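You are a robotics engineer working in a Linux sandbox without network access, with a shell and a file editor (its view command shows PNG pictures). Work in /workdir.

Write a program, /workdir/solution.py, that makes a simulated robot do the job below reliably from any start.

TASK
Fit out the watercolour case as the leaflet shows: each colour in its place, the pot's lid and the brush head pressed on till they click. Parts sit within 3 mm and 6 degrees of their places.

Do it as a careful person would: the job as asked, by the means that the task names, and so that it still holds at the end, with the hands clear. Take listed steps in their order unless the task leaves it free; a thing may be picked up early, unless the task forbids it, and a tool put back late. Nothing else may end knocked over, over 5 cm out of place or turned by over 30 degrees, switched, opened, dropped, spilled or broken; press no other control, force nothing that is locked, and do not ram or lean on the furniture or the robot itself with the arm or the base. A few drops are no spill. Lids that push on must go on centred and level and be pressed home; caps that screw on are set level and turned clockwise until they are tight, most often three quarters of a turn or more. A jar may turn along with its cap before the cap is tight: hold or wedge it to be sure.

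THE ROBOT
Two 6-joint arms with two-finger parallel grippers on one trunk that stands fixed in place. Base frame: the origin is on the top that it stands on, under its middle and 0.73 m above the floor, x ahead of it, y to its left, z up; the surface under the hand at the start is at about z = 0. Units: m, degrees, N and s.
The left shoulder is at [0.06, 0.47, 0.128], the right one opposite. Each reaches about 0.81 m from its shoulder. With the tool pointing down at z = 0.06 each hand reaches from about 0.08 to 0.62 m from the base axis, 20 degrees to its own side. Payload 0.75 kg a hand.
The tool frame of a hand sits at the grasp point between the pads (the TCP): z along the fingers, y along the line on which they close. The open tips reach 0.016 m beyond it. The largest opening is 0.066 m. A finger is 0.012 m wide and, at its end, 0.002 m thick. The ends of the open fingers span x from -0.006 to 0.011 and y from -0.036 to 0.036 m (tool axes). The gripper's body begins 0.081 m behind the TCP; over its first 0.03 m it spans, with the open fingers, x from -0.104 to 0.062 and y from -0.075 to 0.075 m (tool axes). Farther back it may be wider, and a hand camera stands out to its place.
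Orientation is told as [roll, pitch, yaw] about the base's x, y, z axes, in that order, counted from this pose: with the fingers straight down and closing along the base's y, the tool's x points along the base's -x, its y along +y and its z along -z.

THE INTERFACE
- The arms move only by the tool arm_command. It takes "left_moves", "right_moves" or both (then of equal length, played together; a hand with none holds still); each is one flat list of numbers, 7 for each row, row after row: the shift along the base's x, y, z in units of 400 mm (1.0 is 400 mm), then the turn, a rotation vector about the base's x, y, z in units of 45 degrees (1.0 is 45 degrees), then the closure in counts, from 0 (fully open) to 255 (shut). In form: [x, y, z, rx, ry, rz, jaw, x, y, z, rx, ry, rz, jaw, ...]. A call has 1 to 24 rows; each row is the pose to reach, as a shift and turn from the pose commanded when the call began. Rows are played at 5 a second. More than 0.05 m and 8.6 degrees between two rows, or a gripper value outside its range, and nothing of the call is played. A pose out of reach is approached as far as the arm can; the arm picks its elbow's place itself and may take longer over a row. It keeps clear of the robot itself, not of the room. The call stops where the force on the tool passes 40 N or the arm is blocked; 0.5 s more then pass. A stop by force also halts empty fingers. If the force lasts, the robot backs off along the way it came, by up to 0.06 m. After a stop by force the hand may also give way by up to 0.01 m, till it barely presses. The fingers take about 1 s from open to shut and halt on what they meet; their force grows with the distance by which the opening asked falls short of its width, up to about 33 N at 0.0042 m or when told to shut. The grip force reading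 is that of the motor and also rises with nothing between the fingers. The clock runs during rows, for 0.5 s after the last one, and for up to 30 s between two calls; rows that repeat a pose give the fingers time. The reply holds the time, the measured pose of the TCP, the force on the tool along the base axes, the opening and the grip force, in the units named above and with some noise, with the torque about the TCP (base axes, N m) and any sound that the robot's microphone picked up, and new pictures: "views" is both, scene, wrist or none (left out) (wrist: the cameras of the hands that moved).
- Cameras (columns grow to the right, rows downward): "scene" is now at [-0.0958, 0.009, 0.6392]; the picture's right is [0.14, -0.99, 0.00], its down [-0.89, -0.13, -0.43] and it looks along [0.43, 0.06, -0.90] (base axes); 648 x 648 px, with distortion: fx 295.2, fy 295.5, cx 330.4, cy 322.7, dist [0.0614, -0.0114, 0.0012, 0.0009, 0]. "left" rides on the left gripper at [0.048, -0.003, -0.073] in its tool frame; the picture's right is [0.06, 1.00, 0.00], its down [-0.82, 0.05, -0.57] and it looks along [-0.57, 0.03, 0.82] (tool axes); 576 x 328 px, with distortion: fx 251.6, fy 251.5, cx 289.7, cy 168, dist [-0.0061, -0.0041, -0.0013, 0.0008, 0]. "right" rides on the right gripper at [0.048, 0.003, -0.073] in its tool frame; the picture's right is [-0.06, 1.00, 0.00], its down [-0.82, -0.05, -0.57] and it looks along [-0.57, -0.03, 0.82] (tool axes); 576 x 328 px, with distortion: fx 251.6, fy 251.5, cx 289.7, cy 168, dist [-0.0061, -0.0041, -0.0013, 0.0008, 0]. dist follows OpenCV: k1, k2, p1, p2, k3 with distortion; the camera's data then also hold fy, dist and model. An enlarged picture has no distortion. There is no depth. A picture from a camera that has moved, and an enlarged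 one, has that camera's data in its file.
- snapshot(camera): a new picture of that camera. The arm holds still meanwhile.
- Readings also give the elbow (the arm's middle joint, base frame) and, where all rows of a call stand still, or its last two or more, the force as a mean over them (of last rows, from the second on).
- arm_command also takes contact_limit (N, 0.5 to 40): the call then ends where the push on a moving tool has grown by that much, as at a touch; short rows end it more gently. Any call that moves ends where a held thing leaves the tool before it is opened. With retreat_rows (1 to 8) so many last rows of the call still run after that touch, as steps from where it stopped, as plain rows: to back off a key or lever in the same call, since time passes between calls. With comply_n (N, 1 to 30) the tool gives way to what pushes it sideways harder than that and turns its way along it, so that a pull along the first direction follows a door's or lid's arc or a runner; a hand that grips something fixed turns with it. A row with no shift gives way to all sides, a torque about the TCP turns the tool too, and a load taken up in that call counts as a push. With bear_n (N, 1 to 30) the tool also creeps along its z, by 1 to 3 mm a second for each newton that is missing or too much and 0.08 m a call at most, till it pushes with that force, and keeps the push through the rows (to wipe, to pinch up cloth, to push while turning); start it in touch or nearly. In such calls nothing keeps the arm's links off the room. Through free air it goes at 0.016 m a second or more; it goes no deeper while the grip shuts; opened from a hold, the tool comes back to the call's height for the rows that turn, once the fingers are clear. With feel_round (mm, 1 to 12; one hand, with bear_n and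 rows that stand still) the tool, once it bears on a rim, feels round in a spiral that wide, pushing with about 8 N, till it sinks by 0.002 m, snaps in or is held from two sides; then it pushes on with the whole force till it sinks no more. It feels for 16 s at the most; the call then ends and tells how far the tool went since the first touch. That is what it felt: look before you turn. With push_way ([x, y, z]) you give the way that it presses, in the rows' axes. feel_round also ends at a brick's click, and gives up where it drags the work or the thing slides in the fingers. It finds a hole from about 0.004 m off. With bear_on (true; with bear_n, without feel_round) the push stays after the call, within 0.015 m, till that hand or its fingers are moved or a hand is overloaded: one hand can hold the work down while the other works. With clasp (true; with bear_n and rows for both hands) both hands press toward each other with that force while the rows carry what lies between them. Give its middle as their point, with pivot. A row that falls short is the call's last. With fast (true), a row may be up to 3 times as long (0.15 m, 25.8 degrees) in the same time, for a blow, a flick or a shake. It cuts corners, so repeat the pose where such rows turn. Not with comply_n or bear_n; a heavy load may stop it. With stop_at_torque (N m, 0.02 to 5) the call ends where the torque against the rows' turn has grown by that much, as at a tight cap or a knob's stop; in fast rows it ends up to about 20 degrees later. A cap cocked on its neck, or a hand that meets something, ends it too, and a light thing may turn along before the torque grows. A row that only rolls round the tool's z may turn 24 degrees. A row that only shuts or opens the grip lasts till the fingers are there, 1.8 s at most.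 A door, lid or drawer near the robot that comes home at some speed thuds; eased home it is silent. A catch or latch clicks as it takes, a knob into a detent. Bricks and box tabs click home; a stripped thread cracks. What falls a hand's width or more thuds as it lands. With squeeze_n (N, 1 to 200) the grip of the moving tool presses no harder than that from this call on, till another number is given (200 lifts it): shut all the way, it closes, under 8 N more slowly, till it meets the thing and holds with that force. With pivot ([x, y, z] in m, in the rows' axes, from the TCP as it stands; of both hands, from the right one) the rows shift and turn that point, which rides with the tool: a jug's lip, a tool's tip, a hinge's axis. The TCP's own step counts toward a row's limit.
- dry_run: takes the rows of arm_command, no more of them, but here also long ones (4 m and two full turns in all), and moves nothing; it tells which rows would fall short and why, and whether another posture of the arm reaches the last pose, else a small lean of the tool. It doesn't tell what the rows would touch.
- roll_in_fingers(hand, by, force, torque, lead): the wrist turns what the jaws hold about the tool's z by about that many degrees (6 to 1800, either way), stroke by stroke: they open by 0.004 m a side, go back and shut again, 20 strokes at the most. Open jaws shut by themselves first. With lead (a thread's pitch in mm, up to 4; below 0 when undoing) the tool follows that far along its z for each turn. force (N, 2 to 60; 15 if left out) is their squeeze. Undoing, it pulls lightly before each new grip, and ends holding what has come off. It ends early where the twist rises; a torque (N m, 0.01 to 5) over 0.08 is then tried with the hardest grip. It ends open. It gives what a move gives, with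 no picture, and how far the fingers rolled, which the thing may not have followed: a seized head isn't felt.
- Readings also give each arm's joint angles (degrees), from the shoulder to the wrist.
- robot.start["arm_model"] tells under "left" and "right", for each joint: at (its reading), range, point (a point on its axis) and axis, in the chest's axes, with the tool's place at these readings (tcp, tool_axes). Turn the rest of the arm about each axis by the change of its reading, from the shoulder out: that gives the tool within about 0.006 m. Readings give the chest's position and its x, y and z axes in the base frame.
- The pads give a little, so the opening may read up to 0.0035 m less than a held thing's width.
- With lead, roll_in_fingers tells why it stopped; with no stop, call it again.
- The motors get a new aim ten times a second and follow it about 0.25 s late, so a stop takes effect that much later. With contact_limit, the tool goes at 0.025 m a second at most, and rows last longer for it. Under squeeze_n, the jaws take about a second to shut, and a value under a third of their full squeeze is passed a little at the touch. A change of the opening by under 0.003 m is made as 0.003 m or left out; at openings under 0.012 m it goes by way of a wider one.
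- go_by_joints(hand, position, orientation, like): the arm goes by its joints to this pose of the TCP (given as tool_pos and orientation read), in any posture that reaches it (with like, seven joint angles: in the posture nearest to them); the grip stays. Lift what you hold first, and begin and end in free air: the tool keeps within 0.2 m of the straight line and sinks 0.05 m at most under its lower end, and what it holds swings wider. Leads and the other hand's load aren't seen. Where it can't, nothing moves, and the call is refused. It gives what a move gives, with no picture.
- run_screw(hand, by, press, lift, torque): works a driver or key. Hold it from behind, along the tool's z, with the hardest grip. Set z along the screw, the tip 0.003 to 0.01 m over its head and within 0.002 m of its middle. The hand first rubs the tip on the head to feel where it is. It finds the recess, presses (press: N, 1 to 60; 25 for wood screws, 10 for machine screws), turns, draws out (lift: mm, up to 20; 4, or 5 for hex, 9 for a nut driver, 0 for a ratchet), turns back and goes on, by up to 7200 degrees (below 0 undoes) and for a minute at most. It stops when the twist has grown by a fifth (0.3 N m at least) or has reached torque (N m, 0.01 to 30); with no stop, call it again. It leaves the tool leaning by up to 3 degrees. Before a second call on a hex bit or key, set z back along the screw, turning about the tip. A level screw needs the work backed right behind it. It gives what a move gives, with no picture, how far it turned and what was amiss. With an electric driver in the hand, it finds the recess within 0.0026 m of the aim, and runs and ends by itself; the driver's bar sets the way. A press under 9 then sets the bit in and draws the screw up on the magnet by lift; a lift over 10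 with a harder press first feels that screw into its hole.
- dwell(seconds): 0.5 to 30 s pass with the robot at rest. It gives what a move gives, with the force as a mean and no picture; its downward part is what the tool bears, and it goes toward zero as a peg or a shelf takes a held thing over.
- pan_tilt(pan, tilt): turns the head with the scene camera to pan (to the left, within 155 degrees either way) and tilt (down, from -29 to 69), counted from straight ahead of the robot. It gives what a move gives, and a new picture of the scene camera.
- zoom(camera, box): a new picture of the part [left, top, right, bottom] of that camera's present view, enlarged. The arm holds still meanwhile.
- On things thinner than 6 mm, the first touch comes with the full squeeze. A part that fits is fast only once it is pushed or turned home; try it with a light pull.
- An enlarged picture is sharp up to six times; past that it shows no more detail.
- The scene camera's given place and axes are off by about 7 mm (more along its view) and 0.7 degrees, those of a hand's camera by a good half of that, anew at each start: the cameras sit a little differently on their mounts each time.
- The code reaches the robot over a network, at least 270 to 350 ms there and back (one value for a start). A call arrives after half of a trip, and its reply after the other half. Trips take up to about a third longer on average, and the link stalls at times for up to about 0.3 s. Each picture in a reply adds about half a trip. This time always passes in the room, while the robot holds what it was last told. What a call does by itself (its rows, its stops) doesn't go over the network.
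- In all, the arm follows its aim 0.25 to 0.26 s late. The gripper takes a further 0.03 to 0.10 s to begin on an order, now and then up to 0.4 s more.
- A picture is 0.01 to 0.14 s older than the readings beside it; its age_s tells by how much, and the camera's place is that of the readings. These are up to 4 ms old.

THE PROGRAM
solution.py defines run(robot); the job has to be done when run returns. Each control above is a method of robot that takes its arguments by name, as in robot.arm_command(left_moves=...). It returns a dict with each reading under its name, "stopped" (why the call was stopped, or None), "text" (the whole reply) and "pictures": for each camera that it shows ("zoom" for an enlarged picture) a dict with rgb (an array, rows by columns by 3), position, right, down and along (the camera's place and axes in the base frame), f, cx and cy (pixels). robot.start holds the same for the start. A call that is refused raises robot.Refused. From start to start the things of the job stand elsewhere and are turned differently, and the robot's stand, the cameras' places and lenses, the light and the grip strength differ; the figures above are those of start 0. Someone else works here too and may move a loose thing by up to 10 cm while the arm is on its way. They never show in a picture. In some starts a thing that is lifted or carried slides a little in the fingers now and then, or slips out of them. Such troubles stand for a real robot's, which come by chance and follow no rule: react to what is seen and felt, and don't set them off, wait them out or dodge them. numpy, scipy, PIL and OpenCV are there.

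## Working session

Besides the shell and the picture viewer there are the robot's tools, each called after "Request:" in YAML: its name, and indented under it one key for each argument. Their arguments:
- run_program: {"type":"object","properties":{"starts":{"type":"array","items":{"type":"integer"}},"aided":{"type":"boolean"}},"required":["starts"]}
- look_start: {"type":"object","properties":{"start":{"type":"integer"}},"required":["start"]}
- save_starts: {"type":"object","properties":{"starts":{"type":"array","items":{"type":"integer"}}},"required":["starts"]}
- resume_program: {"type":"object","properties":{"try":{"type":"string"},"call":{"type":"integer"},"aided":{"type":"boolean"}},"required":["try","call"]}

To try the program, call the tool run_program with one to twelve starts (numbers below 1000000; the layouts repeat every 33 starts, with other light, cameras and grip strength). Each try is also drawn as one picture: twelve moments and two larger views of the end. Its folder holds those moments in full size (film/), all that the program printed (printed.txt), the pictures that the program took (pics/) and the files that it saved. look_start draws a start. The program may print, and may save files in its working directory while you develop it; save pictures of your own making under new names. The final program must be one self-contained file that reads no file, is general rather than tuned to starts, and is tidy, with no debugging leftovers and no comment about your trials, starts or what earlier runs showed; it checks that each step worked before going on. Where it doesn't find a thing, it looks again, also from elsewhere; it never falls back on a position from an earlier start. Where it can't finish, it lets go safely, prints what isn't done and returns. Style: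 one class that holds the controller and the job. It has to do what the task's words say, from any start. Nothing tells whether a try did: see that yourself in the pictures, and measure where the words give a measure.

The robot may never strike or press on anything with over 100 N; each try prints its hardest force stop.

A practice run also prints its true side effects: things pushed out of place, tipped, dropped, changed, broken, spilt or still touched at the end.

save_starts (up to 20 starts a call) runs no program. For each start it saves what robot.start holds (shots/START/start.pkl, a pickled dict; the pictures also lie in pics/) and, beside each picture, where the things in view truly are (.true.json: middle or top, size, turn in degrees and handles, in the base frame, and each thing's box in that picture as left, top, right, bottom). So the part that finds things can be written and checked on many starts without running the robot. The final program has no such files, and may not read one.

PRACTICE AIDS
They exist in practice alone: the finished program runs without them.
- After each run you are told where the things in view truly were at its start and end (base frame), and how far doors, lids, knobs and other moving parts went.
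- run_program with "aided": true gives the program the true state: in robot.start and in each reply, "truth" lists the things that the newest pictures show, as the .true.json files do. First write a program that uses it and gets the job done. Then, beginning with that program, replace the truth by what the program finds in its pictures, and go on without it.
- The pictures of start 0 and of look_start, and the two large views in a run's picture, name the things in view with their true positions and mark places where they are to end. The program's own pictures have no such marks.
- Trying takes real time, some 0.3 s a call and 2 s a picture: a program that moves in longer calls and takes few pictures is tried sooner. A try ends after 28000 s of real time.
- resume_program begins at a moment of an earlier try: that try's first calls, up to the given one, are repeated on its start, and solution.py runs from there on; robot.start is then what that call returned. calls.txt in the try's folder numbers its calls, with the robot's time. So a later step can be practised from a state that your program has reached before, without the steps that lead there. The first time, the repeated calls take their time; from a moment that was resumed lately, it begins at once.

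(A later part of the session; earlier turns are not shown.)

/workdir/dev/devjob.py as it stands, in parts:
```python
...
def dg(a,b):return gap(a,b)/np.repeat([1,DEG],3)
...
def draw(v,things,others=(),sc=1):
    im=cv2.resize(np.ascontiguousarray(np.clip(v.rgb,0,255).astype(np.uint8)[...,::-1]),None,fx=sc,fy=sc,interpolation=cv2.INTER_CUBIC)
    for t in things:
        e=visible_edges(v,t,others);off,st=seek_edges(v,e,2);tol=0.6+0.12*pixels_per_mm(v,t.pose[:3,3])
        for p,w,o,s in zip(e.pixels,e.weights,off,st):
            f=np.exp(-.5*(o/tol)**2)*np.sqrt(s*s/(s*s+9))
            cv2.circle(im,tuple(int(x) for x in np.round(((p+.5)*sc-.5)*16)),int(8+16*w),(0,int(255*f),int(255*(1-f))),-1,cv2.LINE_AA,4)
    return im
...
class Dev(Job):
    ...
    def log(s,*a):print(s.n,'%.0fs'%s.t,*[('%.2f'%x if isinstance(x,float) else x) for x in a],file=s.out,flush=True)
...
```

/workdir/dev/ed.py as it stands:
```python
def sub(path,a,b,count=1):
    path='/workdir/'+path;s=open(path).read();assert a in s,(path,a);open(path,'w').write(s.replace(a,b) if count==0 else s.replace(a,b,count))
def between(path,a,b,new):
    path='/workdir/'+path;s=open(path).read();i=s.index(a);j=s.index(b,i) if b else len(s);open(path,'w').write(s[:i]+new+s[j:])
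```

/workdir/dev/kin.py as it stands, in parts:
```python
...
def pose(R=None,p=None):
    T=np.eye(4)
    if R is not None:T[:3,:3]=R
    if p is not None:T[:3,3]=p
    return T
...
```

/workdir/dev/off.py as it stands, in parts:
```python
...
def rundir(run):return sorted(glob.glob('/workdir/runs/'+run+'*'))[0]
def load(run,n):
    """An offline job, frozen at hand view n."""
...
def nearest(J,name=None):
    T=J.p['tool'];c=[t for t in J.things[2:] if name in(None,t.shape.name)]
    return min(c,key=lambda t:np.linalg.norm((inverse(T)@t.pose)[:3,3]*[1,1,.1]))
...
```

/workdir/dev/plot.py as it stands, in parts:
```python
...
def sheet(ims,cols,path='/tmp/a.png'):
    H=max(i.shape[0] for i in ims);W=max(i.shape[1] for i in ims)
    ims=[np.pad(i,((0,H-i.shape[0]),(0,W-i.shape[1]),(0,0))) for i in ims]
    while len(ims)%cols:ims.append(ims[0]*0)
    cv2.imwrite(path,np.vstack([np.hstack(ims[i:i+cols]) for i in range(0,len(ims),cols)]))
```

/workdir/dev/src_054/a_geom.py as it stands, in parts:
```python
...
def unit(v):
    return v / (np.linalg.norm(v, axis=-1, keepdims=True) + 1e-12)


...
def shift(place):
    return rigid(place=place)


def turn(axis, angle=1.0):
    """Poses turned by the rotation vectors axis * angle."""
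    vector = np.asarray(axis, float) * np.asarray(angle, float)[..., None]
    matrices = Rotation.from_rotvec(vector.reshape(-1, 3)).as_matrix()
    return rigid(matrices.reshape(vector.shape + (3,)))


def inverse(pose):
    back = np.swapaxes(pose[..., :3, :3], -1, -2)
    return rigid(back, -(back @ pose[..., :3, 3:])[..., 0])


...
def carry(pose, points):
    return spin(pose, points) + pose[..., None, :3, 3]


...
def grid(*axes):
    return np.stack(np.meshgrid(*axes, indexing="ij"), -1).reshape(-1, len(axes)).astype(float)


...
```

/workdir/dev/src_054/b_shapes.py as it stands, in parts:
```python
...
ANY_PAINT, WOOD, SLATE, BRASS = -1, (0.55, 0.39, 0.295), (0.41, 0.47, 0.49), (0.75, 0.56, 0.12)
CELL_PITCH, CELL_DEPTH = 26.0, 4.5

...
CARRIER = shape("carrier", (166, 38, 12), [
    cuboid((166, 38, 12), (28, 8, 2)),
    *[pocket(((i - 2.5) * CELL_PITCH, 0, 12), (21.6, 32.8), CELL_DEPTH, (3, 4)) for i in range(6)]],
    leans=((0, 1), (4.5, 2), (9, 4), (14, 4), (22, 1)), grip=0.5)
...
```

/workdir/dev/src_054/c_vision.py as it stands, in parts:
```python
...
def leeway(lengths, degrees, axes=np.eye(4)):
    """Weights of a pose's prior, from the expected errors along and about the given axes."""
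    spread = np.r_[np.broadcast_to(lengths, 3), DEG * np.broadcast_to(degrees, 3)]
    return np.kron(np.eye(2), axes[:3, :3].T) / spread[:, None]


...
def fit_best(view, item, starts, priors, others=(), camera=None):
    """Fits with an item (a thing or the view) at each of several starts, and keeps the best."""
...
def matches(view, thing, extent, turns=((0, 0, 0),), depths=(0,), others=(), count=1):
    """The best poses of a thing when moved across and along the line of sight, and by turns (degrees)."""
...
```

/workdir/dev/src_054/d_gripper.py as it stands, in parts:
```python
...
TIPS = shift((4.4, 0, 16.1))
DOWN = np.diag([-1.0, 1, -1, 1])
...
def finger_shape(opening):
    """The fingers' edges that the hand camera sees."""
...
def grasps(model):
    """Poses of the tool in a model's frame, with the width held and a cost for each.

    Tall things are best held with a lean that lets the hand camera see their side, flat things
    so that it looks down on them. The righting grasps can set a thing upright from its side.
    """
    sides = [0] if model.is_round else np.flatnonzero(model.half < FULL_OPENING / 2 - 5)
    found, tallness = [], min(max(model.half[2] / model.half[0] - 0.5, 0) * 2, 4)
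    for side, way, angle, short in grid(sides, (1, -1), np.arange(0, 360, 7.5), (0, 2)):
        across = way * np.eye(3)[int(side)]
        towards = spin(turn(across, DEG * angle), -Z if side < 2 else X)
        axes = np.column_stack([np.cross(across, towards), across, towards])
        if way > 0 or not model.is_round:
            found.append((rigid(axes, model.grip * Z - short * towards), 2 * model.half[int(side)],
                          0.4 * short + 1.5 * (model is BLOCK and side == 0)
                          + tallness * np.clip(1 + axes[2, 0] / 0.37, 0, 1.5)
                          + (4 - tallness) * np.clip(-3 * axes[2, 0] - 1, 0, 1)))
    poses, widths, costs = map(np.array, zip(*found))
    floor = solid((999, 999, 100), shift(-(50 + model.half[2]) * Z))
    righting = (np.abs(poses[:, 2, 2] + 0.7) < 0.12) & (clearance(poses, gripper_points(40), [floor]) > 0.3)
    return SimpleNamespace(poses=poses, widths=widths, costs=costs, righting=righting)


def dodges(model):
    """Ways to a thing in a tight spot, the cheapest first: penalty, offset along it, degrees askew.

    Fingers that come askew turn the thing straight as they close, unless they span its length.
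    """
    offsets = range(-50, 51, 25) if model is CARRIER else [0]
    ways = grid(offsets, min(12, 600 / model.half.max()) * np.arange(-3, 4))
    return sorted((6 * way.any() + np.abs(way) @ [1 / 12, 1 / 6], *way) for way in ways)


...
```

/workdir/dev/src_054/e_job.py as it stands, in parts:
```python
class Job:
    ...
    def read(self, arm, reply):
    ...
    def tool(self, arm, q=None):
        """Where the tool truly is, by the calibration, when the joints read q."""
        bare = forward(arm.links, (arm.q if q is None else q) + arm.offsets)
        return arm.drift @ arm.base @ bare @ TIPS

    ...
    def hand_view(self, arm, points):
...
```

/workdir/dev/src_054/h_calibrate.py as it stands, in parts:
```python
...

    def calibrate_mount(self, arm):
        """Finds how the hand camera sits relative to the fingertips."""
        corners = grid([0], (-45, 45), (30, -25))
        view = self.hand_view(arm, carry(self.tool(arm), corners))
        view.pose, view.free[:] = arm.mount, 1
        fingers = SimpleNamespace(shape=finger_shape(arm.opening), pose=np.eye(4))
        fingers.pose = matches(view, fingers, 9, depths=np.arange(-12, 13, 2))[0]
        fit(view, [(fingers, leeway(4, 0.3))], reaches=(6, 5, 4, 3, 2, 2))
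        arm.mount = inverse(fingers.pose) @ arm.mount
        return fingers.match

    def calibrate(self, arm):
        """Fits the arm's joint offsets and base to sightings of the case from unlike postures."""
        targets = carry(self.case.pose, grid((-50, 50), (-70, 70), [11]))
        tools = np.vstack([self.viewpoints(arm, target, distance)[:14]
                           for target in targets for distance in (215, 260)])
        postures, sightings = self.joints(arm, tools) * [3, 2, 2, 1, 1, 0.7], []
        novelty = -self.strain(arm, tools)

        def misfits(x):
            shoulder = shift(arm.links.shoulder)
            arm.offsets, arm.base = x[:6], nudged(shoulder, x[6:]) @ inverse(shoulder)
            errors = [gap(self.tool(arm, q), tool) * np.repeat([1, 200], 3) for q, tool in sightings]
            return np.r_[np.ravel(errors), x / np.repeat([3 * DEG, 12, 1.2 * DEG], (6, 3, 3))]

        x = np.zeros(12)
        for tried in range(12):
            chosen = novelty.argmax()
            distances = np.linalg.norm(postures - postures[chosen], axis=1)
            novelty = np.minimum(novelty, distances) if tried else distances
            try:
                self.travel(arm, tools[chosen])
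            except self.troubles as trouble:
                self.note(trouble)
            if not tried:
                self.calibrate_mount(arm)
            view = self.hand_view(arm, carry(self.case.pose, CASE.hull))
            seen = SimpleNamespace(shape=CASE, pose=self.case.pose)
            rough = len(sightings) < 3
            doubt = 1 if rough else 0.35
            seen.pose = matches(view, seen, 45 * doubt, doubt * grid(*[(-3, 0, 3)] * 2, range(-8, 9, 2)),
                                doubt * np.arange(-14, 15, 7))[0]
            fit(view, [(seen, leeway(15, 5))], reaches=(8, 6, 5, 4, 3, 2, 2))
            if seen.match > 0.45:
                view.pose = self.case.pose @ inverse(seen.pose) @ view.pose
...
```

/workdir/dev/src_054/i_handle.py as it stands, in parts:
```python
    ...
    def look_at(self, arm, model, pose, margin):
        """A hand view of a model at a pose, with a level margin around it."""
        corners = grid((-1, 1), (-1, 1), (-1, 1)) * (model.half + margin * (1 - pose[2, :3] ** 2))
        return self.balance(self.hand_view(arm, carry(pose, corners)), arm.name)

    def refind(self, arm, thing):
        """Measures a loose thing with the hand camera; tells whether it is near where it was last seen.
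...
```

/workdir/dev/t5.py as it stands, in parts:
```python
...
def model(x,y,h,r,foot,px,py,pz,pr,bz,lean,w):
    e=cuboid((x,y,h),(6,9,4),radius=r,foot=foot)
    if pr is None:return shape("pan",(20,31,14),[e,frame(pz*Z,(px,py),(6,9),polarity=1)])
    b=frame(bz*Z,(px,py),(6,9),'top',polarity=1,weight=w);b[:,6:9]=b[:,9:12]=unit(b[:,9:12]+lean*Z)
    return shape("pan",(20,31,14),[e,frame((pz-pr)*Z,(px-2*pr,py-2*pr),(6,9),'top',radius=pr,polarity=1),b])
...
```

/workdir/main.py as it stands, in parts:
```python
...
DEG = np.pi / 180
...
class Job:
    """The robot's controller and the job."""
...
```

```bash
cd /workdir; grep -hE "TROUBLE|refind|plan|took|grasp" runs/056*/log.txt | cut -c1-160 | head -30; cd dev; cat > t40.py <<'P'
from off import *
import re
def depth_fit(v,t,others):
    ray=unit((t.pose-v.pose)[:3,3]);ray=ray/-ray[2]
    o=SimpleNamespace(shape=t.shape,pose=t.pose)
    fit_best(v,o,shift(np.outer((0,-4,4,8),ray))@t.pose,[(o,leeway((8,8,6),(1,1,5)))],others)
    return o
for pre in sys.argv[1:]:
  for r in sorted(glob.glob('/workdir/runs/'+pre+'*')):
    run=os.path.basename(r)
    if not os.path.exists(r+'/log.txt'):continue
    L=open(r+'/log.txt').read().split('\n')
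    for i,l in enumerate(L):
        if '== plan' in l:pl=l
        m=re.match(r'(\d+) \S+ refind (-?[\d.]+)',l)
        if m and 'carrier' in pl and 'took' in L[i+1]:
            J=load(run,int(m[1]));t=nearest(J,'carrier');others=[o for o in J.things if o is not t];v=J.look_at()
            t.looks=0;t.score=0
            if not J.refind(J.arm,t):continue
            o=depth_fit(v,t,others)
            g=next((x for x in L[i+2:i+4] if 'grasp' in x or 'TROUBLE' in x),'')
            print(run,m[1],J.arm.name,t.pose[:3,3].round(1),'%.2f'%t.score,'free %.2f'%o.match,dg(o.pose,t.pose).round(1),'|',' '.join(g.split()[2:])[:60],flush=True)
P
(timeout 100 python3 t40.py 056 053 > /tmp/o1.txt 2>&1 &) ; timeout 100 python3 t40.py 051 > /tmp/o2.txt 2>&1; sleep 1; cat /tmp/o1.txt /tmp/o2.txt
```

```text
16 121s == plan far carrier right stage 11.94 lean [22. 23.] [517. -44.  19.] [158.  -2.   6.]
17 175s refind 0.83 [ -2.1 -27.1  -0.1  -0.3   0.    0.1]
17 175s == plan far carrier right stage 11.14 lean [14. 15.] [515. -71.  19.] [137. -26.   6.]
18 181s refind 0.82 [-0.4  0.2 -0.2 -0.1  0.1  0.1]
18 192s took 37.50 38.00
19 200s   grasp 0.59 [ 0.53 -0.25 -2.03  0.3   0.48  0.15]
19 214s == plan far carrier left final 2.26 lean [0. 0.] [137. -22.   6.] [422. 125.  39.]
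20 226s refind 0.71 [ 3.1  1.1 -0.3  0.   0.2  0.1]
20 241s took 37.50 38.00
21 246s   grasp 0.66 [ 0.45  0.03 -0.72 -0.02  0.39 -0.01]
23 253s   grasp 0.66 [ 0.78  0.01 -0.46 -0.06 -0.05 -0.01]
26 277s == plan near carrier right final 9.32 lean [37. 30.] [ 188. -216.   13.] [362. 125.  39.]
27 290s refind 0.83 [-0.6  1.6  0.4  1.   1.7  0.3]
27 306s took 37.20 38.00
28 314s   grasp 0.67 [ 1.49 -0.12  0.73 -0.22 -0.02  0.22]
30 319s   grasp 0.67 [-0.06 -0.02  0.13 -0.04 -0.09 -0.03]
16 114s == plan far carrier right stage 8.98 lean [1. 0.] [ 415. -129.   19.] [168.  15.   6.]
17 167s refind 0.86 [ 1.1  0.1  0.2  0.9 -0.   0.4]
17 180s took 0.00 38.00
17 180s TROUBLE stopped in row 2 (right hand): the held thing left the tool; the commanded pose is now the measured one
17 190s == plan near carrier right stage 8.82 lean [1. 0.] [ 417. -129.   19.] [150.   5.   6.]
18 245s refind 0.86 [1.  0.3 0.3 0.9 0.  0.4]
18 256s took 0.00 38.00
18 256s TROUBLE the fingers closed to 0 mm on the carrier
056_start132 18 right [514.3 -71.3  18.6] 0.82 free 0.77 [-0.  -0.  -0.2 -0.1  0.1  0. ] | grasp 0.59 [ 0.53 -0.25 -2.03 0.3 0.48 0.15]
056_start132 20 left [140.2 -21.1   5.7] 0.71 free 0.65 [-0.  -0.  -0.1 -0.   0.1 -0. ] | grasp 0.66 [ 0.45 0.03 -0.72 -0.02 0.39 -0.01]
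056_start132 27 right [ 187.1 -214.9   13.8] 0.83 free 0.83 [-0.  0.  0. -0. -0. -0.] | grasp 0.67 [ 1.49 -0.12 0.73 -0.22 -0.02 0.22]
056_start142 18 right [ 418.1 -128.6   19.3] 0.86 free 0.79 [-0.  -0.   0.1 -0.   0.   0. ] | TROUBLE the fingers closed to 0 mm on the carrier
053_start129 23 left [407.7 -83.6  18.5] 0.80 free 0.75 [-0.  -0.  -0.1  0.1  0.  -0. ] | grasp 0.62 [ 0.25 0.14 0.48 -0.05 -0.53 0.21]
053_start129 30 right [ 536.7 -102.5   17. ] 0.75 free 0.76 [-0.  0. -0. -0.  0.  0.] | grasp 0.69 [-0.22 -0.05 -0.21 -0.04 0.32 0.05]
053_start129 32 left [309.2  -4.5  18.4] 0.78 free 0.72 [ 0.5  0.   0.6 -0.   0.1 -0. ] | grasp 0.64 [ 0.94 0.1 -0.09 -0.15 0.08 0.12]
053_start30 22 left [405.7 -83.8  19.4] 0.84 free 0.78 [-0.  -0.   0.1  0.   0.1  0. ] | grasp 0.69 [-1.6 -0. -0.66 -0.03 -0.21 -0.07]
053_start30 38 right [ 532.7 -100.3   15.8] 0.75 free 0.75 [-0.  -0.  -0.1  0.   0.1  0. ] | grasp 0.69 [-0.73 -0.06 -0.54 0.1 -0.35 -0.07]
053_start30 42 left [310.1  -3.3  18.5] 0.82 free 0.76 [ 0.   0.   0.   0.1  0.  -0. ] | grasp 0.66 [-2.08 0.09 -0.54 -0.2 -0. -0.17]
053_start63 24 left [419.6 -80.   17.9] 0.85 free 0.79 [ 0.  -0.  -0.1  0.1 -0.   0. ] | grasp 0.72 [ 1.44 0.07 0.52 -0.09 -0.44 0.2 ]
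053_start63 33 right [549.3 -99.1  16.5] 0.74 free 0.74 [-0.  0. -0.  0.  0.  0.] | grasp 0.66 [-1.19 -0.07 -0.11 0. -0.41 -0.01]
053_start63 35 left [316.8  -5.5  18.1] 0.80 free 0.75 [-0.1  0.  -0.1  0.  -0.  -0. ] | grasp 0.68 [ 2.68 0.09 -0.22 -0.29 -0.07 -0.04]
053_start96 18 left [408.9 -86.   18.8] 0.81 free 0.75 [-0. -0. -0.  0.  0.  0.] | grasp 0.63 [-0.34 0.02 -0.66 -0.06 -0.19 -0.3 ]
053_start96 25 right [ 539.7 -104.9   16.6] 0.74 free 0.76 [-0.  0. -0.  0.  0. -0.] | grasp 0.68 [-1.31 -0.09 -0.57 0.1 0.67 0.13]
053_start96 27 left [312.3  -6.5  18.7] 0.80 free 0.74 [ 0.  0.  0.  0. -0.  0.] | grasp 0.63 [ 1.6 0. -0.71 -0.1 0.07 -0.22]
051_start54 19 left [170.3 -19.5  16.3] 0.70 free 0.70 [-0.2  0.   0.3  0.   0.1  0. ] | grasp 0.65 [ 0.88 0.09 -0.85 0.19 0.55 0.48]
051_start54 26 right [ 508.3 -216.2   17.8] 0.82 free 0.77 [-0.  -0.  -0.2 -0.   0.2  0. ] | grasp 0.64 [ 0.06 -0.22 0.28 0.27 -0.06 -0.25]
051_start60 18 right [ 399.6 -183.9   18.1] 0.86 free 0.80 [-0.   0.  -0.1  0.   0.1 -0. ] | grasp 0.60 [ 1.02 -0.11 -0.54 -0.08 0.17 0.29]
051_start60 20 left [152.1 -23.5   6.3] 0.69 free 0.63 [-0.   0.   0.   0.   0.2 -0. ] | grasp 0.65 [-0.91 0.12 -1.23 0. 0.3 0.03]
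051_start60 29 right [ 467.6 -182.8   18. ] 0.87 free 0.81 [ 0.   0.  -0.1  0.  -0.  -0. ] | grasp 0.66 [-0.19 -0.16 -1.11 -0.04 -0.03 0.07]
051_start86 19 right [ 403.4 -189.4   18.2] 0.80 free 0.75 [ 0.   0.1 -0.1  0.1 -0.1  0. ] | grasp 0.58 [ 0.22 -0.28 -0.08 -0.23 0.12 0.06]
051_start86 21 left [153.4  -7.5   6.2] 0.77 free 0.71 [-0.  0.  0.  0.  0.  0.] | grasp 0.67 [-0.23 0.07 -1.07 -0.15 0.37 -0.08]
051_start86 28 right [ 472.9 -189.1   17.7] 0.83 free 0.77 [-0.  -0.  -0.1  0.1  0.2 -0. ] | grasp 0.64 [ 0.59 -0.27 -0.05 0.02 -0.14 -0.06]
051_start87 20 left [164.8  -4.9  15.3] 0.71 free 0.72 [-0.1  0.   0.2 -0.   0.  -0. ] | grasp 0.64 [-0.21 0.06 -0.77 0.09 0.3 -0.61]
051_start87 27 right [ 504.6 -199.5   17.6] 0.83 free 0.78 [-0.  -0.  -0.2 -0.1  0.2  0. ] | grasp 0.67 [-0.34 -0.23 -0.88 0. -0.18 0.05]
051_start88 19 right [ 492.  -203.4   17.6] 0.85 free 0.80 [-0.   0.  -0.1  0.   0.1  0. ] | grasp 0.63 [ 1.76 -0.21 0.18 0.05 -0.35 0.28]
051_start88 26 right [ 399.  -301.7   17.7] 0.88 free 0.82 [ 0.   0.  -0.2  0.1 -0.1  0. ] | grasp 0.60 [ 0.44 -0.1 -0.59 -0.21 -0.02 0.07]
051_start89 27 left [404.1 -93.9  18.3] 0.80 free 0.74 [-0.  -0.  -0.1  0.1  0.1 -0. ] | grasp 0.62 [ 0.89 0.04 -0.23 -0.02 -0.41 -0.04]
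051_start89 34 right [ 494.3 -153.9   17.7] 0.84 free 0.78 [ 0.  -0.  -0.1 -0.  -0.1  0. ] | grasp 0.68 [-0.85 -0.08 -1.18 0. 0.37 0.32]
051_start89 36 left [265.4 -56.4  18.6] 0.82 free 0.76 [-0.   0.   0.   0.  -0.1  0. ] | grasp 0.66 [ 0.21 0.05 -0.44 -0.03 0.29 -0.09]
051_start90 19 right [ 397.7 -186.9   18.1] 0.85 free 0.79 [-0.   0.  -0.1  0.   0.1  0. ] | grasp 0.60 [ 0.45 -0.15 -0.16 0.08 0. -0. ]
051_start90 21 left [133.6  95.    6.7] 0.74 free 0.68 [-0.  0.  0.  0.  0.  0.] | grasp 0.65 [-0.58 0.06 -1.19 -0.01 0.65 0.01]
051_start90 28 right [ 475.8 -211.1   18.5] 0.89 free 0.83 [ 0.  -0.   0.   0.1 -0.1  0. ] | TROUBLE the fingers closed to 0 mm on the carrier
051_start90 31 right [ 386.1 -213.8   18.1] 0.88 free 0.82 [ 0.  -0.  -0.   0.1 -0.1  0. ] | grasp 0.65 [ 1.61 -0.13 -0.16 0.05 -0.26 -0.21]
051_start93 20 right [ 400.1 -189.6   18.3] 0.86 free 0.80 [ 0.   0.  -0.1  0.  -0.   0. ] | grasp 0.68 [-0.29 -0.21 -0.24 0.01 -0. 0.33]
051_start93 22 left [154.8 -28.4   5.6] 0.72 free 0.66 [-0.   0.1 -0.  -0.   0.1  0. ] | grasp 0.65 [-0.2 0.12 1.58 -0.05 0.06 0.12]
051_start93 29 right [ 470.8 -189.5   18. ] 0.89 free 0.83 [-0.   0.  -0.1  0.   0.1 -0. ] | grasp 0.68 [ 0.5 -0.2 -0.21 0.23 -0.1 -0.21]
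```

```bash
cd /workdir/dev; cat > t41.py <<'P'
from off import *
import re
for pre in sys.argv[1:]:
  for r in sorted(glob.glob('/workdir/runs/'+pre+'*')):
    if not os.path.exists(r+'/log.pkl'):continue
    L=pickle.load(open(r+'/log.pkl','rb'));txt=open(r+'/log.txt').read()
    out=[]
    for a in L['arms']:
        nominal=inverse(TIPS)@a['stated_mount'];out.append(str(dg(a['mount']@inverse(nominal),np.eye(4)).round(1)))
    print(os.path.basename(r),*out,txt.count('closed to 0 mm on the carrier'))
P
python3 t41.py 056 053 051 050 | cut -c1-140; python3 - <<'P'
from off import *
r=rundir('056_start142');L=pickle.load(open(r+'/log.pkl','rb'));a=SimpleNamespace(**L['arms'][1]);J=Job.__new__(Job)
for p in L['pics']:
    if 160<p['t']<183:print(p['arm'],round(p['t']),J.tool(a,p['q'])[:3,3].round(1),np.round(p['f']),p['k'],p['rows'],(p['q']/DEG).round())
P
```

```text
056_start132 [ 0.2  0.5  6.1 -0.2 -0.1  0.1] [-2.9 -6.6  6.8  0.3  0.1 -0.2] 0
056_start142 [ 1.  -0.8 -4.1 -0.1  0.   0.1] [-5.7  1.6  6.9 -0.   0.   0.1] 1
053_start129 [-3.6  1.6  4.5 -0.2  0.  -0. ] [-2.3  0.6  0.7 -0.2  0.1  0.1] 0
053_start30 [ 0.7 -1.   0.3  0.1  0.1 -0.3] [-2.1 -4.   0.2 -0.1  0.1 -0. ] 0
053_start63 [-5.9  1.3 -1.9 -0.1  0.  -0.3] [-0.   4.4 -2.1 -0.2  0.1  0.3] 0
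053_start96 [-1.3  3.5  3.2 -0.1 -0.2  0.3] [ 7.  -0.5 -7.1 -0.1 -0.   0.1] 0
051_start54 [-0.5 -3.3 -3.9  0.1  0.  -0.5] [ 1.7  1.4  1.3 -0.1 -0.1  0.1] 0
051_start60 [ 8.4  1.9  0.4  0.1  0.  -0.2] [-3.9 -1.5  6.8  0.1 -0.   0. ] 0
051_start86 [ 1.8 -1.6 -2.4  0.1 -0.1 -0.3] [-8.5  1.2  1.   0.  -0.1  0.3] 0
051_start87 [ 1.2  3.9  3.2 -0.1  0.1  0. ] [ 7.2 -2.9 -9.3  0.   0.   0. ] 0
051_start88 [ 3.4 -0.7 -3.8 -0.   0.  -0.1] [-8.6  3.7 -1.4  0.1 -0.  -0.2] 0
051_start89 [-1.8  1.3  2.1  0.1 -0.1 -0.1] [-0.8 -2.4 -0.7  0.  -0.   0. ] 0
051_start90 [ 3.4  3.1  2.9  0.2  0.  -0.4] [-1.3  0.8  7.  -0.1  0.   0.3] 1
051_start93 [ 4.5  1.7 -2.  -0.   0.1 -0.1] [ 4.3  4.4 -0.8 -0.1  0.1  0.1] 0
050_start17 [ 1.1 -5.   0.4  0.1  0.1 -0.1] [-4.   2.9 -0.6 -0.   0.1  0.2] 1
050_start53 [-3.1  3.  -2.1 -0.  -0.1  0.1] [-1.1 -2.5 -0.3 -0.1  0.1  0.1] 0
050_start54 [-0.5 -3.3 -3.9  0.1  0.  -0.5] [ 1.7  1.4  1.3 -0.1 -0.1  0.1] 0
050_start55 [ 3.1  6.4 -6.  -0.1  0.1 -0. ] [ 4.7  0.3  1.5  0.1  0.  -0.2] 0
050_start56 [-0.2 -1.5 -2.4 -0.3  0.1  0.2] [-1.7 -0.8 -2.3 -0.1  0.   0.2] 0
050_start57 [-3.5 -3.8  2.5  0.  -0.  -0.2] [ 0.1  0.3 -1.5 -0.2  0.   0.1] 0
050_start58 [ 2.  -3.   0.8 -0.1  0.1  0.1] [ 3.3 -1.7  3.   0.2  0.  -0.3] 0
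050_start59 [ 6.7 -3.  -6.5 -0.   0.1 -0. ] [ 5.   1.8 -8.5 -0.2 -0.1  0.4] 0
050_start60 [ 8.4  1.9  0.4  0.1  0.  -0.2] [-3.9 -1.5  6.8  0.1 -0.   0. ] 11
right 163 [ 299.4 -573.5  242.4] [2. 0. 2.] {} 2 [-26. -20. 104.  -0.  96.  -1.]
right 167 [ 410.9 -149.3   85.5] [-6. -6. -1.] {} 19 [ 44.  23.  82.  -1.  74. -44.]
right 171 [ 416.4 -128.2   32.2] [-2. -4.  2.] {} 9 [ 45.  29.  83.  -1.  67. -43.]
right 172 [ 416.  -128.8   30.9] [1. 1. 2.] {} 3 [ 45.  29.  83.  -1.  66. -43.]
right 174 [ 415.3 -129.5   18.1] [1. 1. 2.] {} 5 [ 45.  30.  84.  -0.  65. -44.]
right 175 [ 415.  -129.9   18.1] [ 4.  4. -2.] {} 3 [ 45.  30.  84.  -0.  65. -44.]
right 177 [ 415.3 -129.7   18.5] [ 1.  2. -3.] {} 3 [ 45.  30.  84.  -0.  65. -44.]
right 178 [ 416.2 -129.1   18.7] [ 2.  2. -0.] {} 3 [ 45.  30.  84.  -0.  65. -44.]
right 180 [ 415.7 -128.5   19.5] [-0.  0. -0.] {'squeeze_n': 200} 2 [ 45.  30.  84.  -0.  65. -44.]
right 182 [ 415.6 -128.5   19.6] [0. 1. 0.] {} 4 [ 45.  29.  84.  -0.  65. -44.]
right 183 [ 415.5 -128.3   19.6] [-3. -2. -1.] {} 2 [ 45.  30.  84.  -0.  65. -44.]
```

```bash
cd /workdir/dev; cat > t42.py <<'P'
from off import *
ims=[]
for run in sys.argv[1:]:
    r=rundir(run);L=pickle.load(open(r+'/log.pkl','rb'))
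    n=next(n for n in range(1,20) if pickle.load(open(f'{r}/dbg/{n:03d}.pkl','rb'))['camera']=='right')
    J=load(run,n);v=J.view;a=L['arms'][1];v.free[:]=1;v.pose=a['mount']
    f=SimpleNamespace(shape=finger_shape(J.arm.opening),pose=np.eye(4));fit(v,[(f,leeway(4,.3))],reaches=(2,));print(run,n,f.match,J.arm.opening)
    ims.append(draw(v,[f],sc=1.5))
sheet(ims,2)
P
python3 t42.py 056_start142 056_start132 051_start90 051_start93
```

```text
056_start142 9 0.4705598923914418 66.0
056_start132 9 0.8598507191137887 66.0
051_start90 9 0.8439743589538287 66.0
051_start93 9 0.80969133762874 66.0
```

View /tmp/a.png

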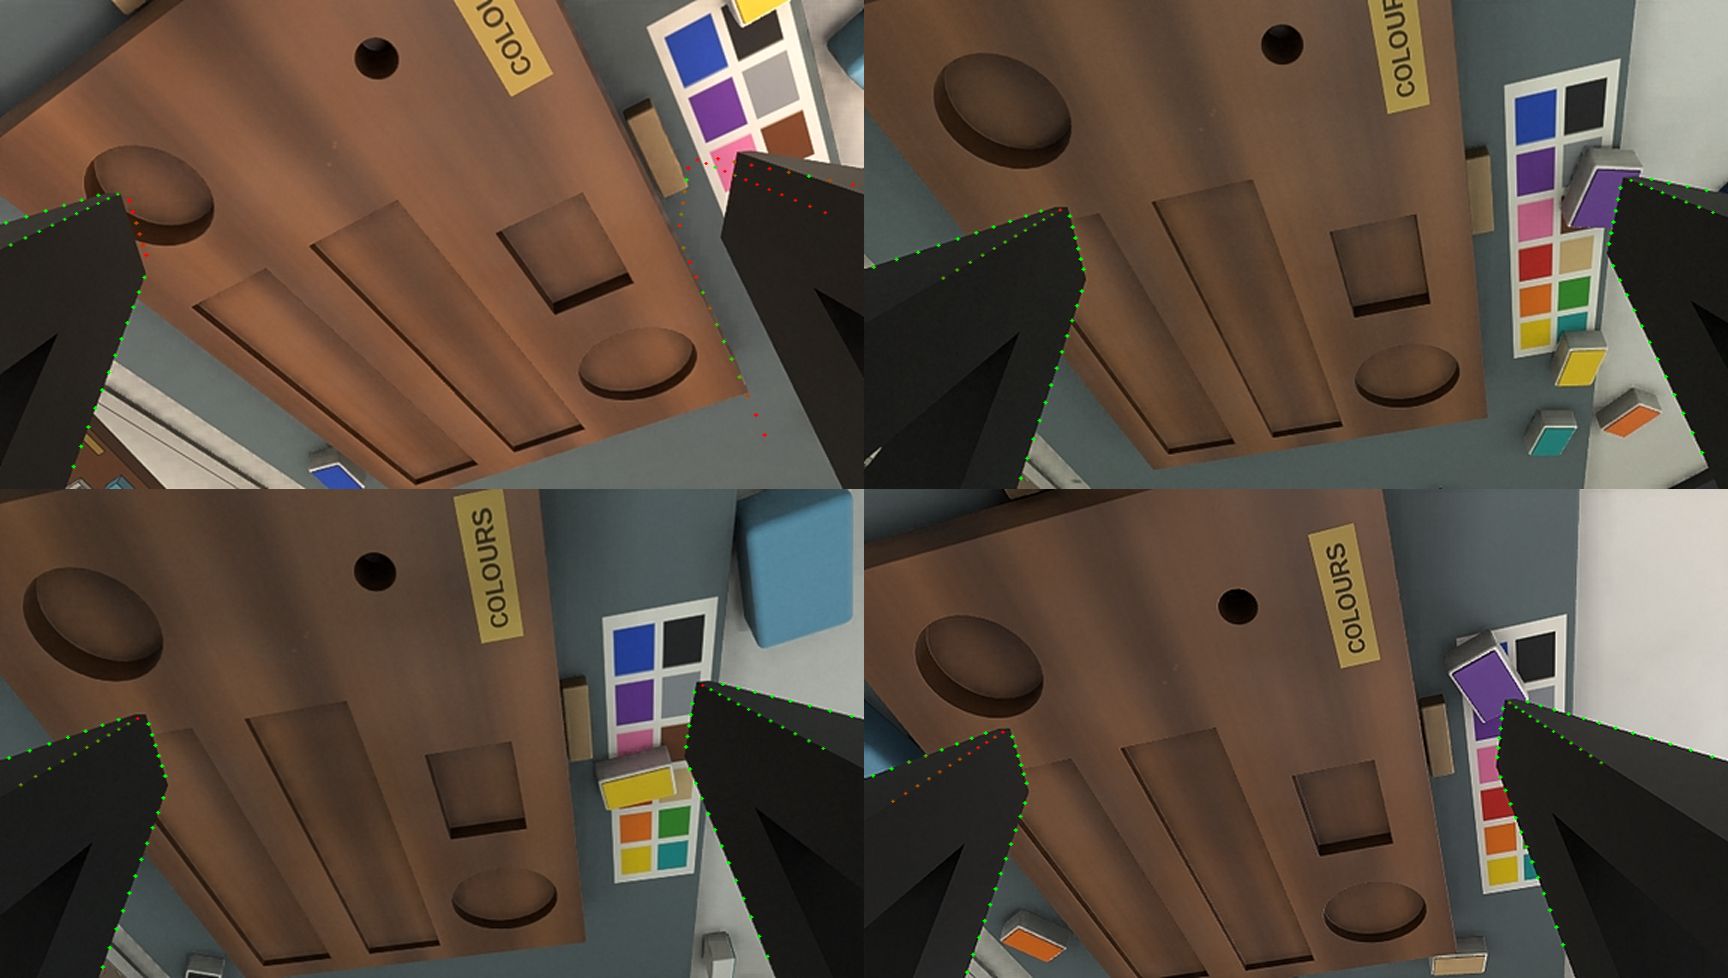

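```bash
cd /workdir; PYTHONPATH=dev python3 - <<'P'
from ed import *
between('src/h_calibrate.py','    def calibrate_mount(self, arm):','    def calibrate(self, arm):','''    def calibrate_mount(self, arm, least_match):
        """Finds how the hand camera sits relative to the fingertips; tells whether both are seen well."""
        corners = grid([0], (-45, 45), (30, -25))
        view = self.hand_view(arm, carry(self.tool(arm), corners))
        view.pose, view.free[:] = arm.mount, 1
        fingers = SimpleNamespace(shape=finger_shape(arm.opening), pose=np.eye(4))
        starts = [start for depth in (-14, -7, 0, 7, 14)
                  for start in matches(view, fingers, 14, depths=depth + np.arange(-3, 4, 1.5), count=2)]
        fit_best(view, fingers, starts, [(fingers, leeway(8, 0.3))])
        if fingers.match > least_match:
            arm.mount = inverse(fingers.pose) @ arm.mount
        return fingers.match > least_match

''')
sub('src/h_calibrate.py','''        x = np.zeros(12)
        for tried in range(12):''','''        x, mounted = np.zeros(12), False
        for tried in range(18):''')
sub('src/h_calibrate.py','''            if not tried:
                self.calibrate_mount(arm)
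''','''            mounted = mounted or self.calibrate_mount(arm, 0.72 - 0.03 * tried)
            if not mounted:
                continue
''')
sub('src/b_shapes.py','CELL_PITCH, CELL_DEPTH = 26.0, 4.5','CELL_PITCH, CELL_SIZE, CELL_DEPTH = 26.0, (21.6, 32.8), 4.5')
sub('src/b_shapes.py','0, 12), (21.6, 32.8), CELL_DEPTH','0, 12), CELL_SIZE, CELL_DEPTH')
sub('src/d_gripper.py','''    so that it looks down on them. The righting grasps can set a thing upright from its side.
''','''    so that it looks down on them. The righting grasps can set a thing upright from its side.
    A carrier with no room at its sides is taken by the walls of two of its cells.
''')
sub('src/d_gripper.py','''    poses, widths, costs = map(np.array, zip(*found))
''','''    for angle in np.arange(-22.5, 23, 7.5) if model is CARRIER else ():
        pose = shift((model.half[2] - CELL_DEPTH) * Z) @ turn(Z, np.pi / 2) @ DOWN @ turn(Y, DEG * angle)
        found.append((pose, 3 * CELL_PITCH - CELL_SIZE[0], 20 + abs(angle) / 10))
    poses, widths, costs = map(np.array, zip(*found))
''')
sub('src/d_gripper.py','offsets = range(-50, 51, 25) if model is CARRIER else [0]','offsets = CELL_PITCH * np.arange(-2, 3) if model is CARRIER else [0]')
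P
./build.sh; cd dev; cat > t43.py <<'P'
from off import *
runs=[r for pre in sys.argv[1:] for r in sorted(glob.glob('/workdir/runs/'+pre+'*')) if os.path.exists(r+'/log.pkl') and os.path.exists(r+'/dbg/001.pkl')]
for r in runs:
    L=pickle.load(open(r+'/log.pkl','rb'));out=[]
    for a in L['arms']:
        try:n=next(n for n in range(1,20) if pickle.load(open(f'{r}/dbg/{n:03d}.pkl','rb'))['camera']==a['name'])
        except Exception:continue
        J=load(os.path.basename(r),n);J.hand_view=lambda *x:J.view;arm=J.arm;arm.mount=inverse(TIPS)@a['stated_mount']
        got={};fb=main.fit_best
        def spy(v,f,*x):fb(v,f,*x);got['m']=f.match
        main.fit_best=spy;t0=time.time();Job.calibrate_mount(J,arm,0);main.fit_best=fb
        out.append('%.2f %s'%(got['m'],dg(arm.mount,a['mount'])[:3].round(1)))
    print(os.path.basename(r),*out,'%.1fs'%(time.time()-t0),flush=True)
P
(timeout 45 python3 t43.py 056 053 051 044 045 > /tmp/o1.txt 2>&1 &) ; timeout 45 python3 t43.py 050 043 041 040 039 > /tmp/o2.txt 2>&1; sleep 1; cat /tmp/o1.txt /tmp/o2.txt
```

```text
056_start132 0.82 [ 0. -0. -0.] 0.86 [-0.  0. -0.] 0.2s
056_start142 0.81 [ 0. -0. -0.] 0.85 [-2.9 -2.4  6.9] 0.3s
053_start129 0.81 [-0. -0. -0.] 0.85 [ 0. -0.  0.] 0.2s
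053_start30 0.84 [ 0. -0.  0.] 0.84 [ 0. -0.  0.] 0.2s
053_start63 0.83 [-0. -0. -0.] 0.81 [-0.  0.  0.] 0.2s
053_start96 0.82 [-0.  0. -0.] 0.83 [ 0. -0.  0.] 0.3s
051_start54 0.84 [ 0. -0. -0.] 0.79 [-0. -0.  0.] 0.2s
051_start60 0.79 [-0.  0.  0.] 0.83 [-0. -0.  0.] 0.2s
051_start86 0.78 [ 0.  0. -0.] 0.81 [ 0. -0. -0.] 0.2s
051_start87 0.82 [0. 0. 0.] 0.85 [ 0. -0. -0.] 0.2s
051_start88 0.83 [0. 0. 0.] 0.85 [ 0. -0. -0.] 0.3s
051_start89 0.78 [ 0. -0. -0.] 0.87 [ 0. -0. -0.] 0.2s
051_start90 0.79 [ 0. -0. -0.] 0.84 [-0.  0.  0.] 0.3s
051_start93 0.82 [-0. -0.  0.] 0.81 [ 0. -0. -0.] 0.2s
050_start17 0.82 [-0.  0. -0.] 0.85 [-0.  0. -0.] 0.3s
050_start53 0.82 [-0. -0. -0.] 0.85 [0. 0. 0.] 0.2s
050_start54 0.84 [-0. -0.  0.] 0.85 [-0.  0.  0.] 0.2s
050_start55 0.83 [ 0.  0. -0.] 0.84 [ 0. -0. -0.] 0.2s
050_start56 0.86 [ 0.  0. -0.] 0.87 [ 0. -0. -0.] 0.2s
050_start57 0.87 [ 0. -0. -0.] 0.84 [-0. -0. -0.] 0.3s
050_start58 0.83 [-0.  0. -0.] 0.85 [-0. -0.  0.] 0.2s
050_start59 0.84 [-0.  0. -0.] 0.87 [ 0. -0. -0.] 0.2s
050_start60 0.78 [-0. -0.  0.] 0.85 [-0.  0.  0.] 0.2s
043_start100 0.80 [-0.  0.  0.] 0.88 [-0. -0.  0.] 0.2s
043_start101 0.82 [0. 0. 0.] 0.85 [-0.  0.  0.] 0.3s
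043_start102 0.82 [ 0. -0.  0.] 0.83 [ 0. -0.  0.] 0.3s
043_start13 0.85 [-0.  0. -0.] 0.83 [ 0. -0. -0.] 0.2s
043_start19 0.82 [ 0.  0. -0.] 0.84 [ 0.  0. -0.] 0.3s
043_start84 0.83 [ 0. -0.  0.] 0.87 [ 0. -0.  0.] 0.3s
043_start85 0.84 [-0. -0.  0.] 0.87 [ 0. -0.  0.] 0.3s
043_start99 0.80 [0. 0. 0.] 0.79 [ 0.  0. -0.] 0.2s
041_start78 0.81 [-0. -0. -0.] 0.84 [ 0. -0.  0.] 0.2s
041_start79 0.83 [-0.  0. -0.] 0.85 [ 0. -0.  0.] 0.2s
041_start80 0.81 [0. 0. 0.] 0.78 [-0.  0. -0.] 0.2s
041_start81 0.58 [1.5 0.8 1.4] 0.80 [-0.  0.  0.] 0.3s
041_start82 0.78 [-0. -0. -0.] 0.82 [-0. -0. -0.] 0.2s
041_start83 0.79 [-0. -0.  0.] 0.84 [ 0.  0. -0.] 0.2s
040_start45 0.80 [-0. -0. -0.] 0.84 [-0.  0. -0.] 0.2s
040_start46 0.83 [ 0. -0.  0.] 0.86 [ 0.  0. -0.] 0.2s
040_start47 0.86 [-0.  0. -0.] 0.87 [-0.  0. -0.] 0.2s
040_start48 0.85 [-0. -0. -0.] 0.86 [ 0. -0.  0.] 0.2s
040_start49 0.80 [ 0.  0. -0.] 0.85 [-0. -0. -0.] 0.2s
040_start50 0.84 [ 0.  0. -0.] 0.83 [-0. -0. -0.] 0.2s
040_start51 0.85 [-0.  0. -0.] 0.85 [0. 0. 0.] 0.3s
040_start52 0.84 [ 0.  0. -0.] 0.82 [-0. -0. -0.] 0.3s
039_start12 0.82 [ 0. -0. -0.] 0.84 [-0.  0. -0.] 0.2s
039_start13 0.85 [ 0.  0. -0.] 0.84 [ 0. -0.  0.] 0.2s
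039_start14 0.84 [ 0. -0.  0.] 0.84 [0. 0. 0.] 0.2s
039_start15 0.80 [0. 0. 0.] 0.87 [-0. -0. -0.] 0.2s
039_start16 0.86 [ 0. -0. -0.] 0.78 [-0. -0.  0.] 0.2s
039_start17 0.84 [-0.  0. -0.] 0.85 [-0. -0. -0.] 0.2s
039_start18 0.76 [-0.  0. -0.] 0.79 [ 0. -0. -0.] 0.2s
039_start19 0.82 [0. 0. 0.] 0.84 [ 0.  0. -0.] 0.2s
```

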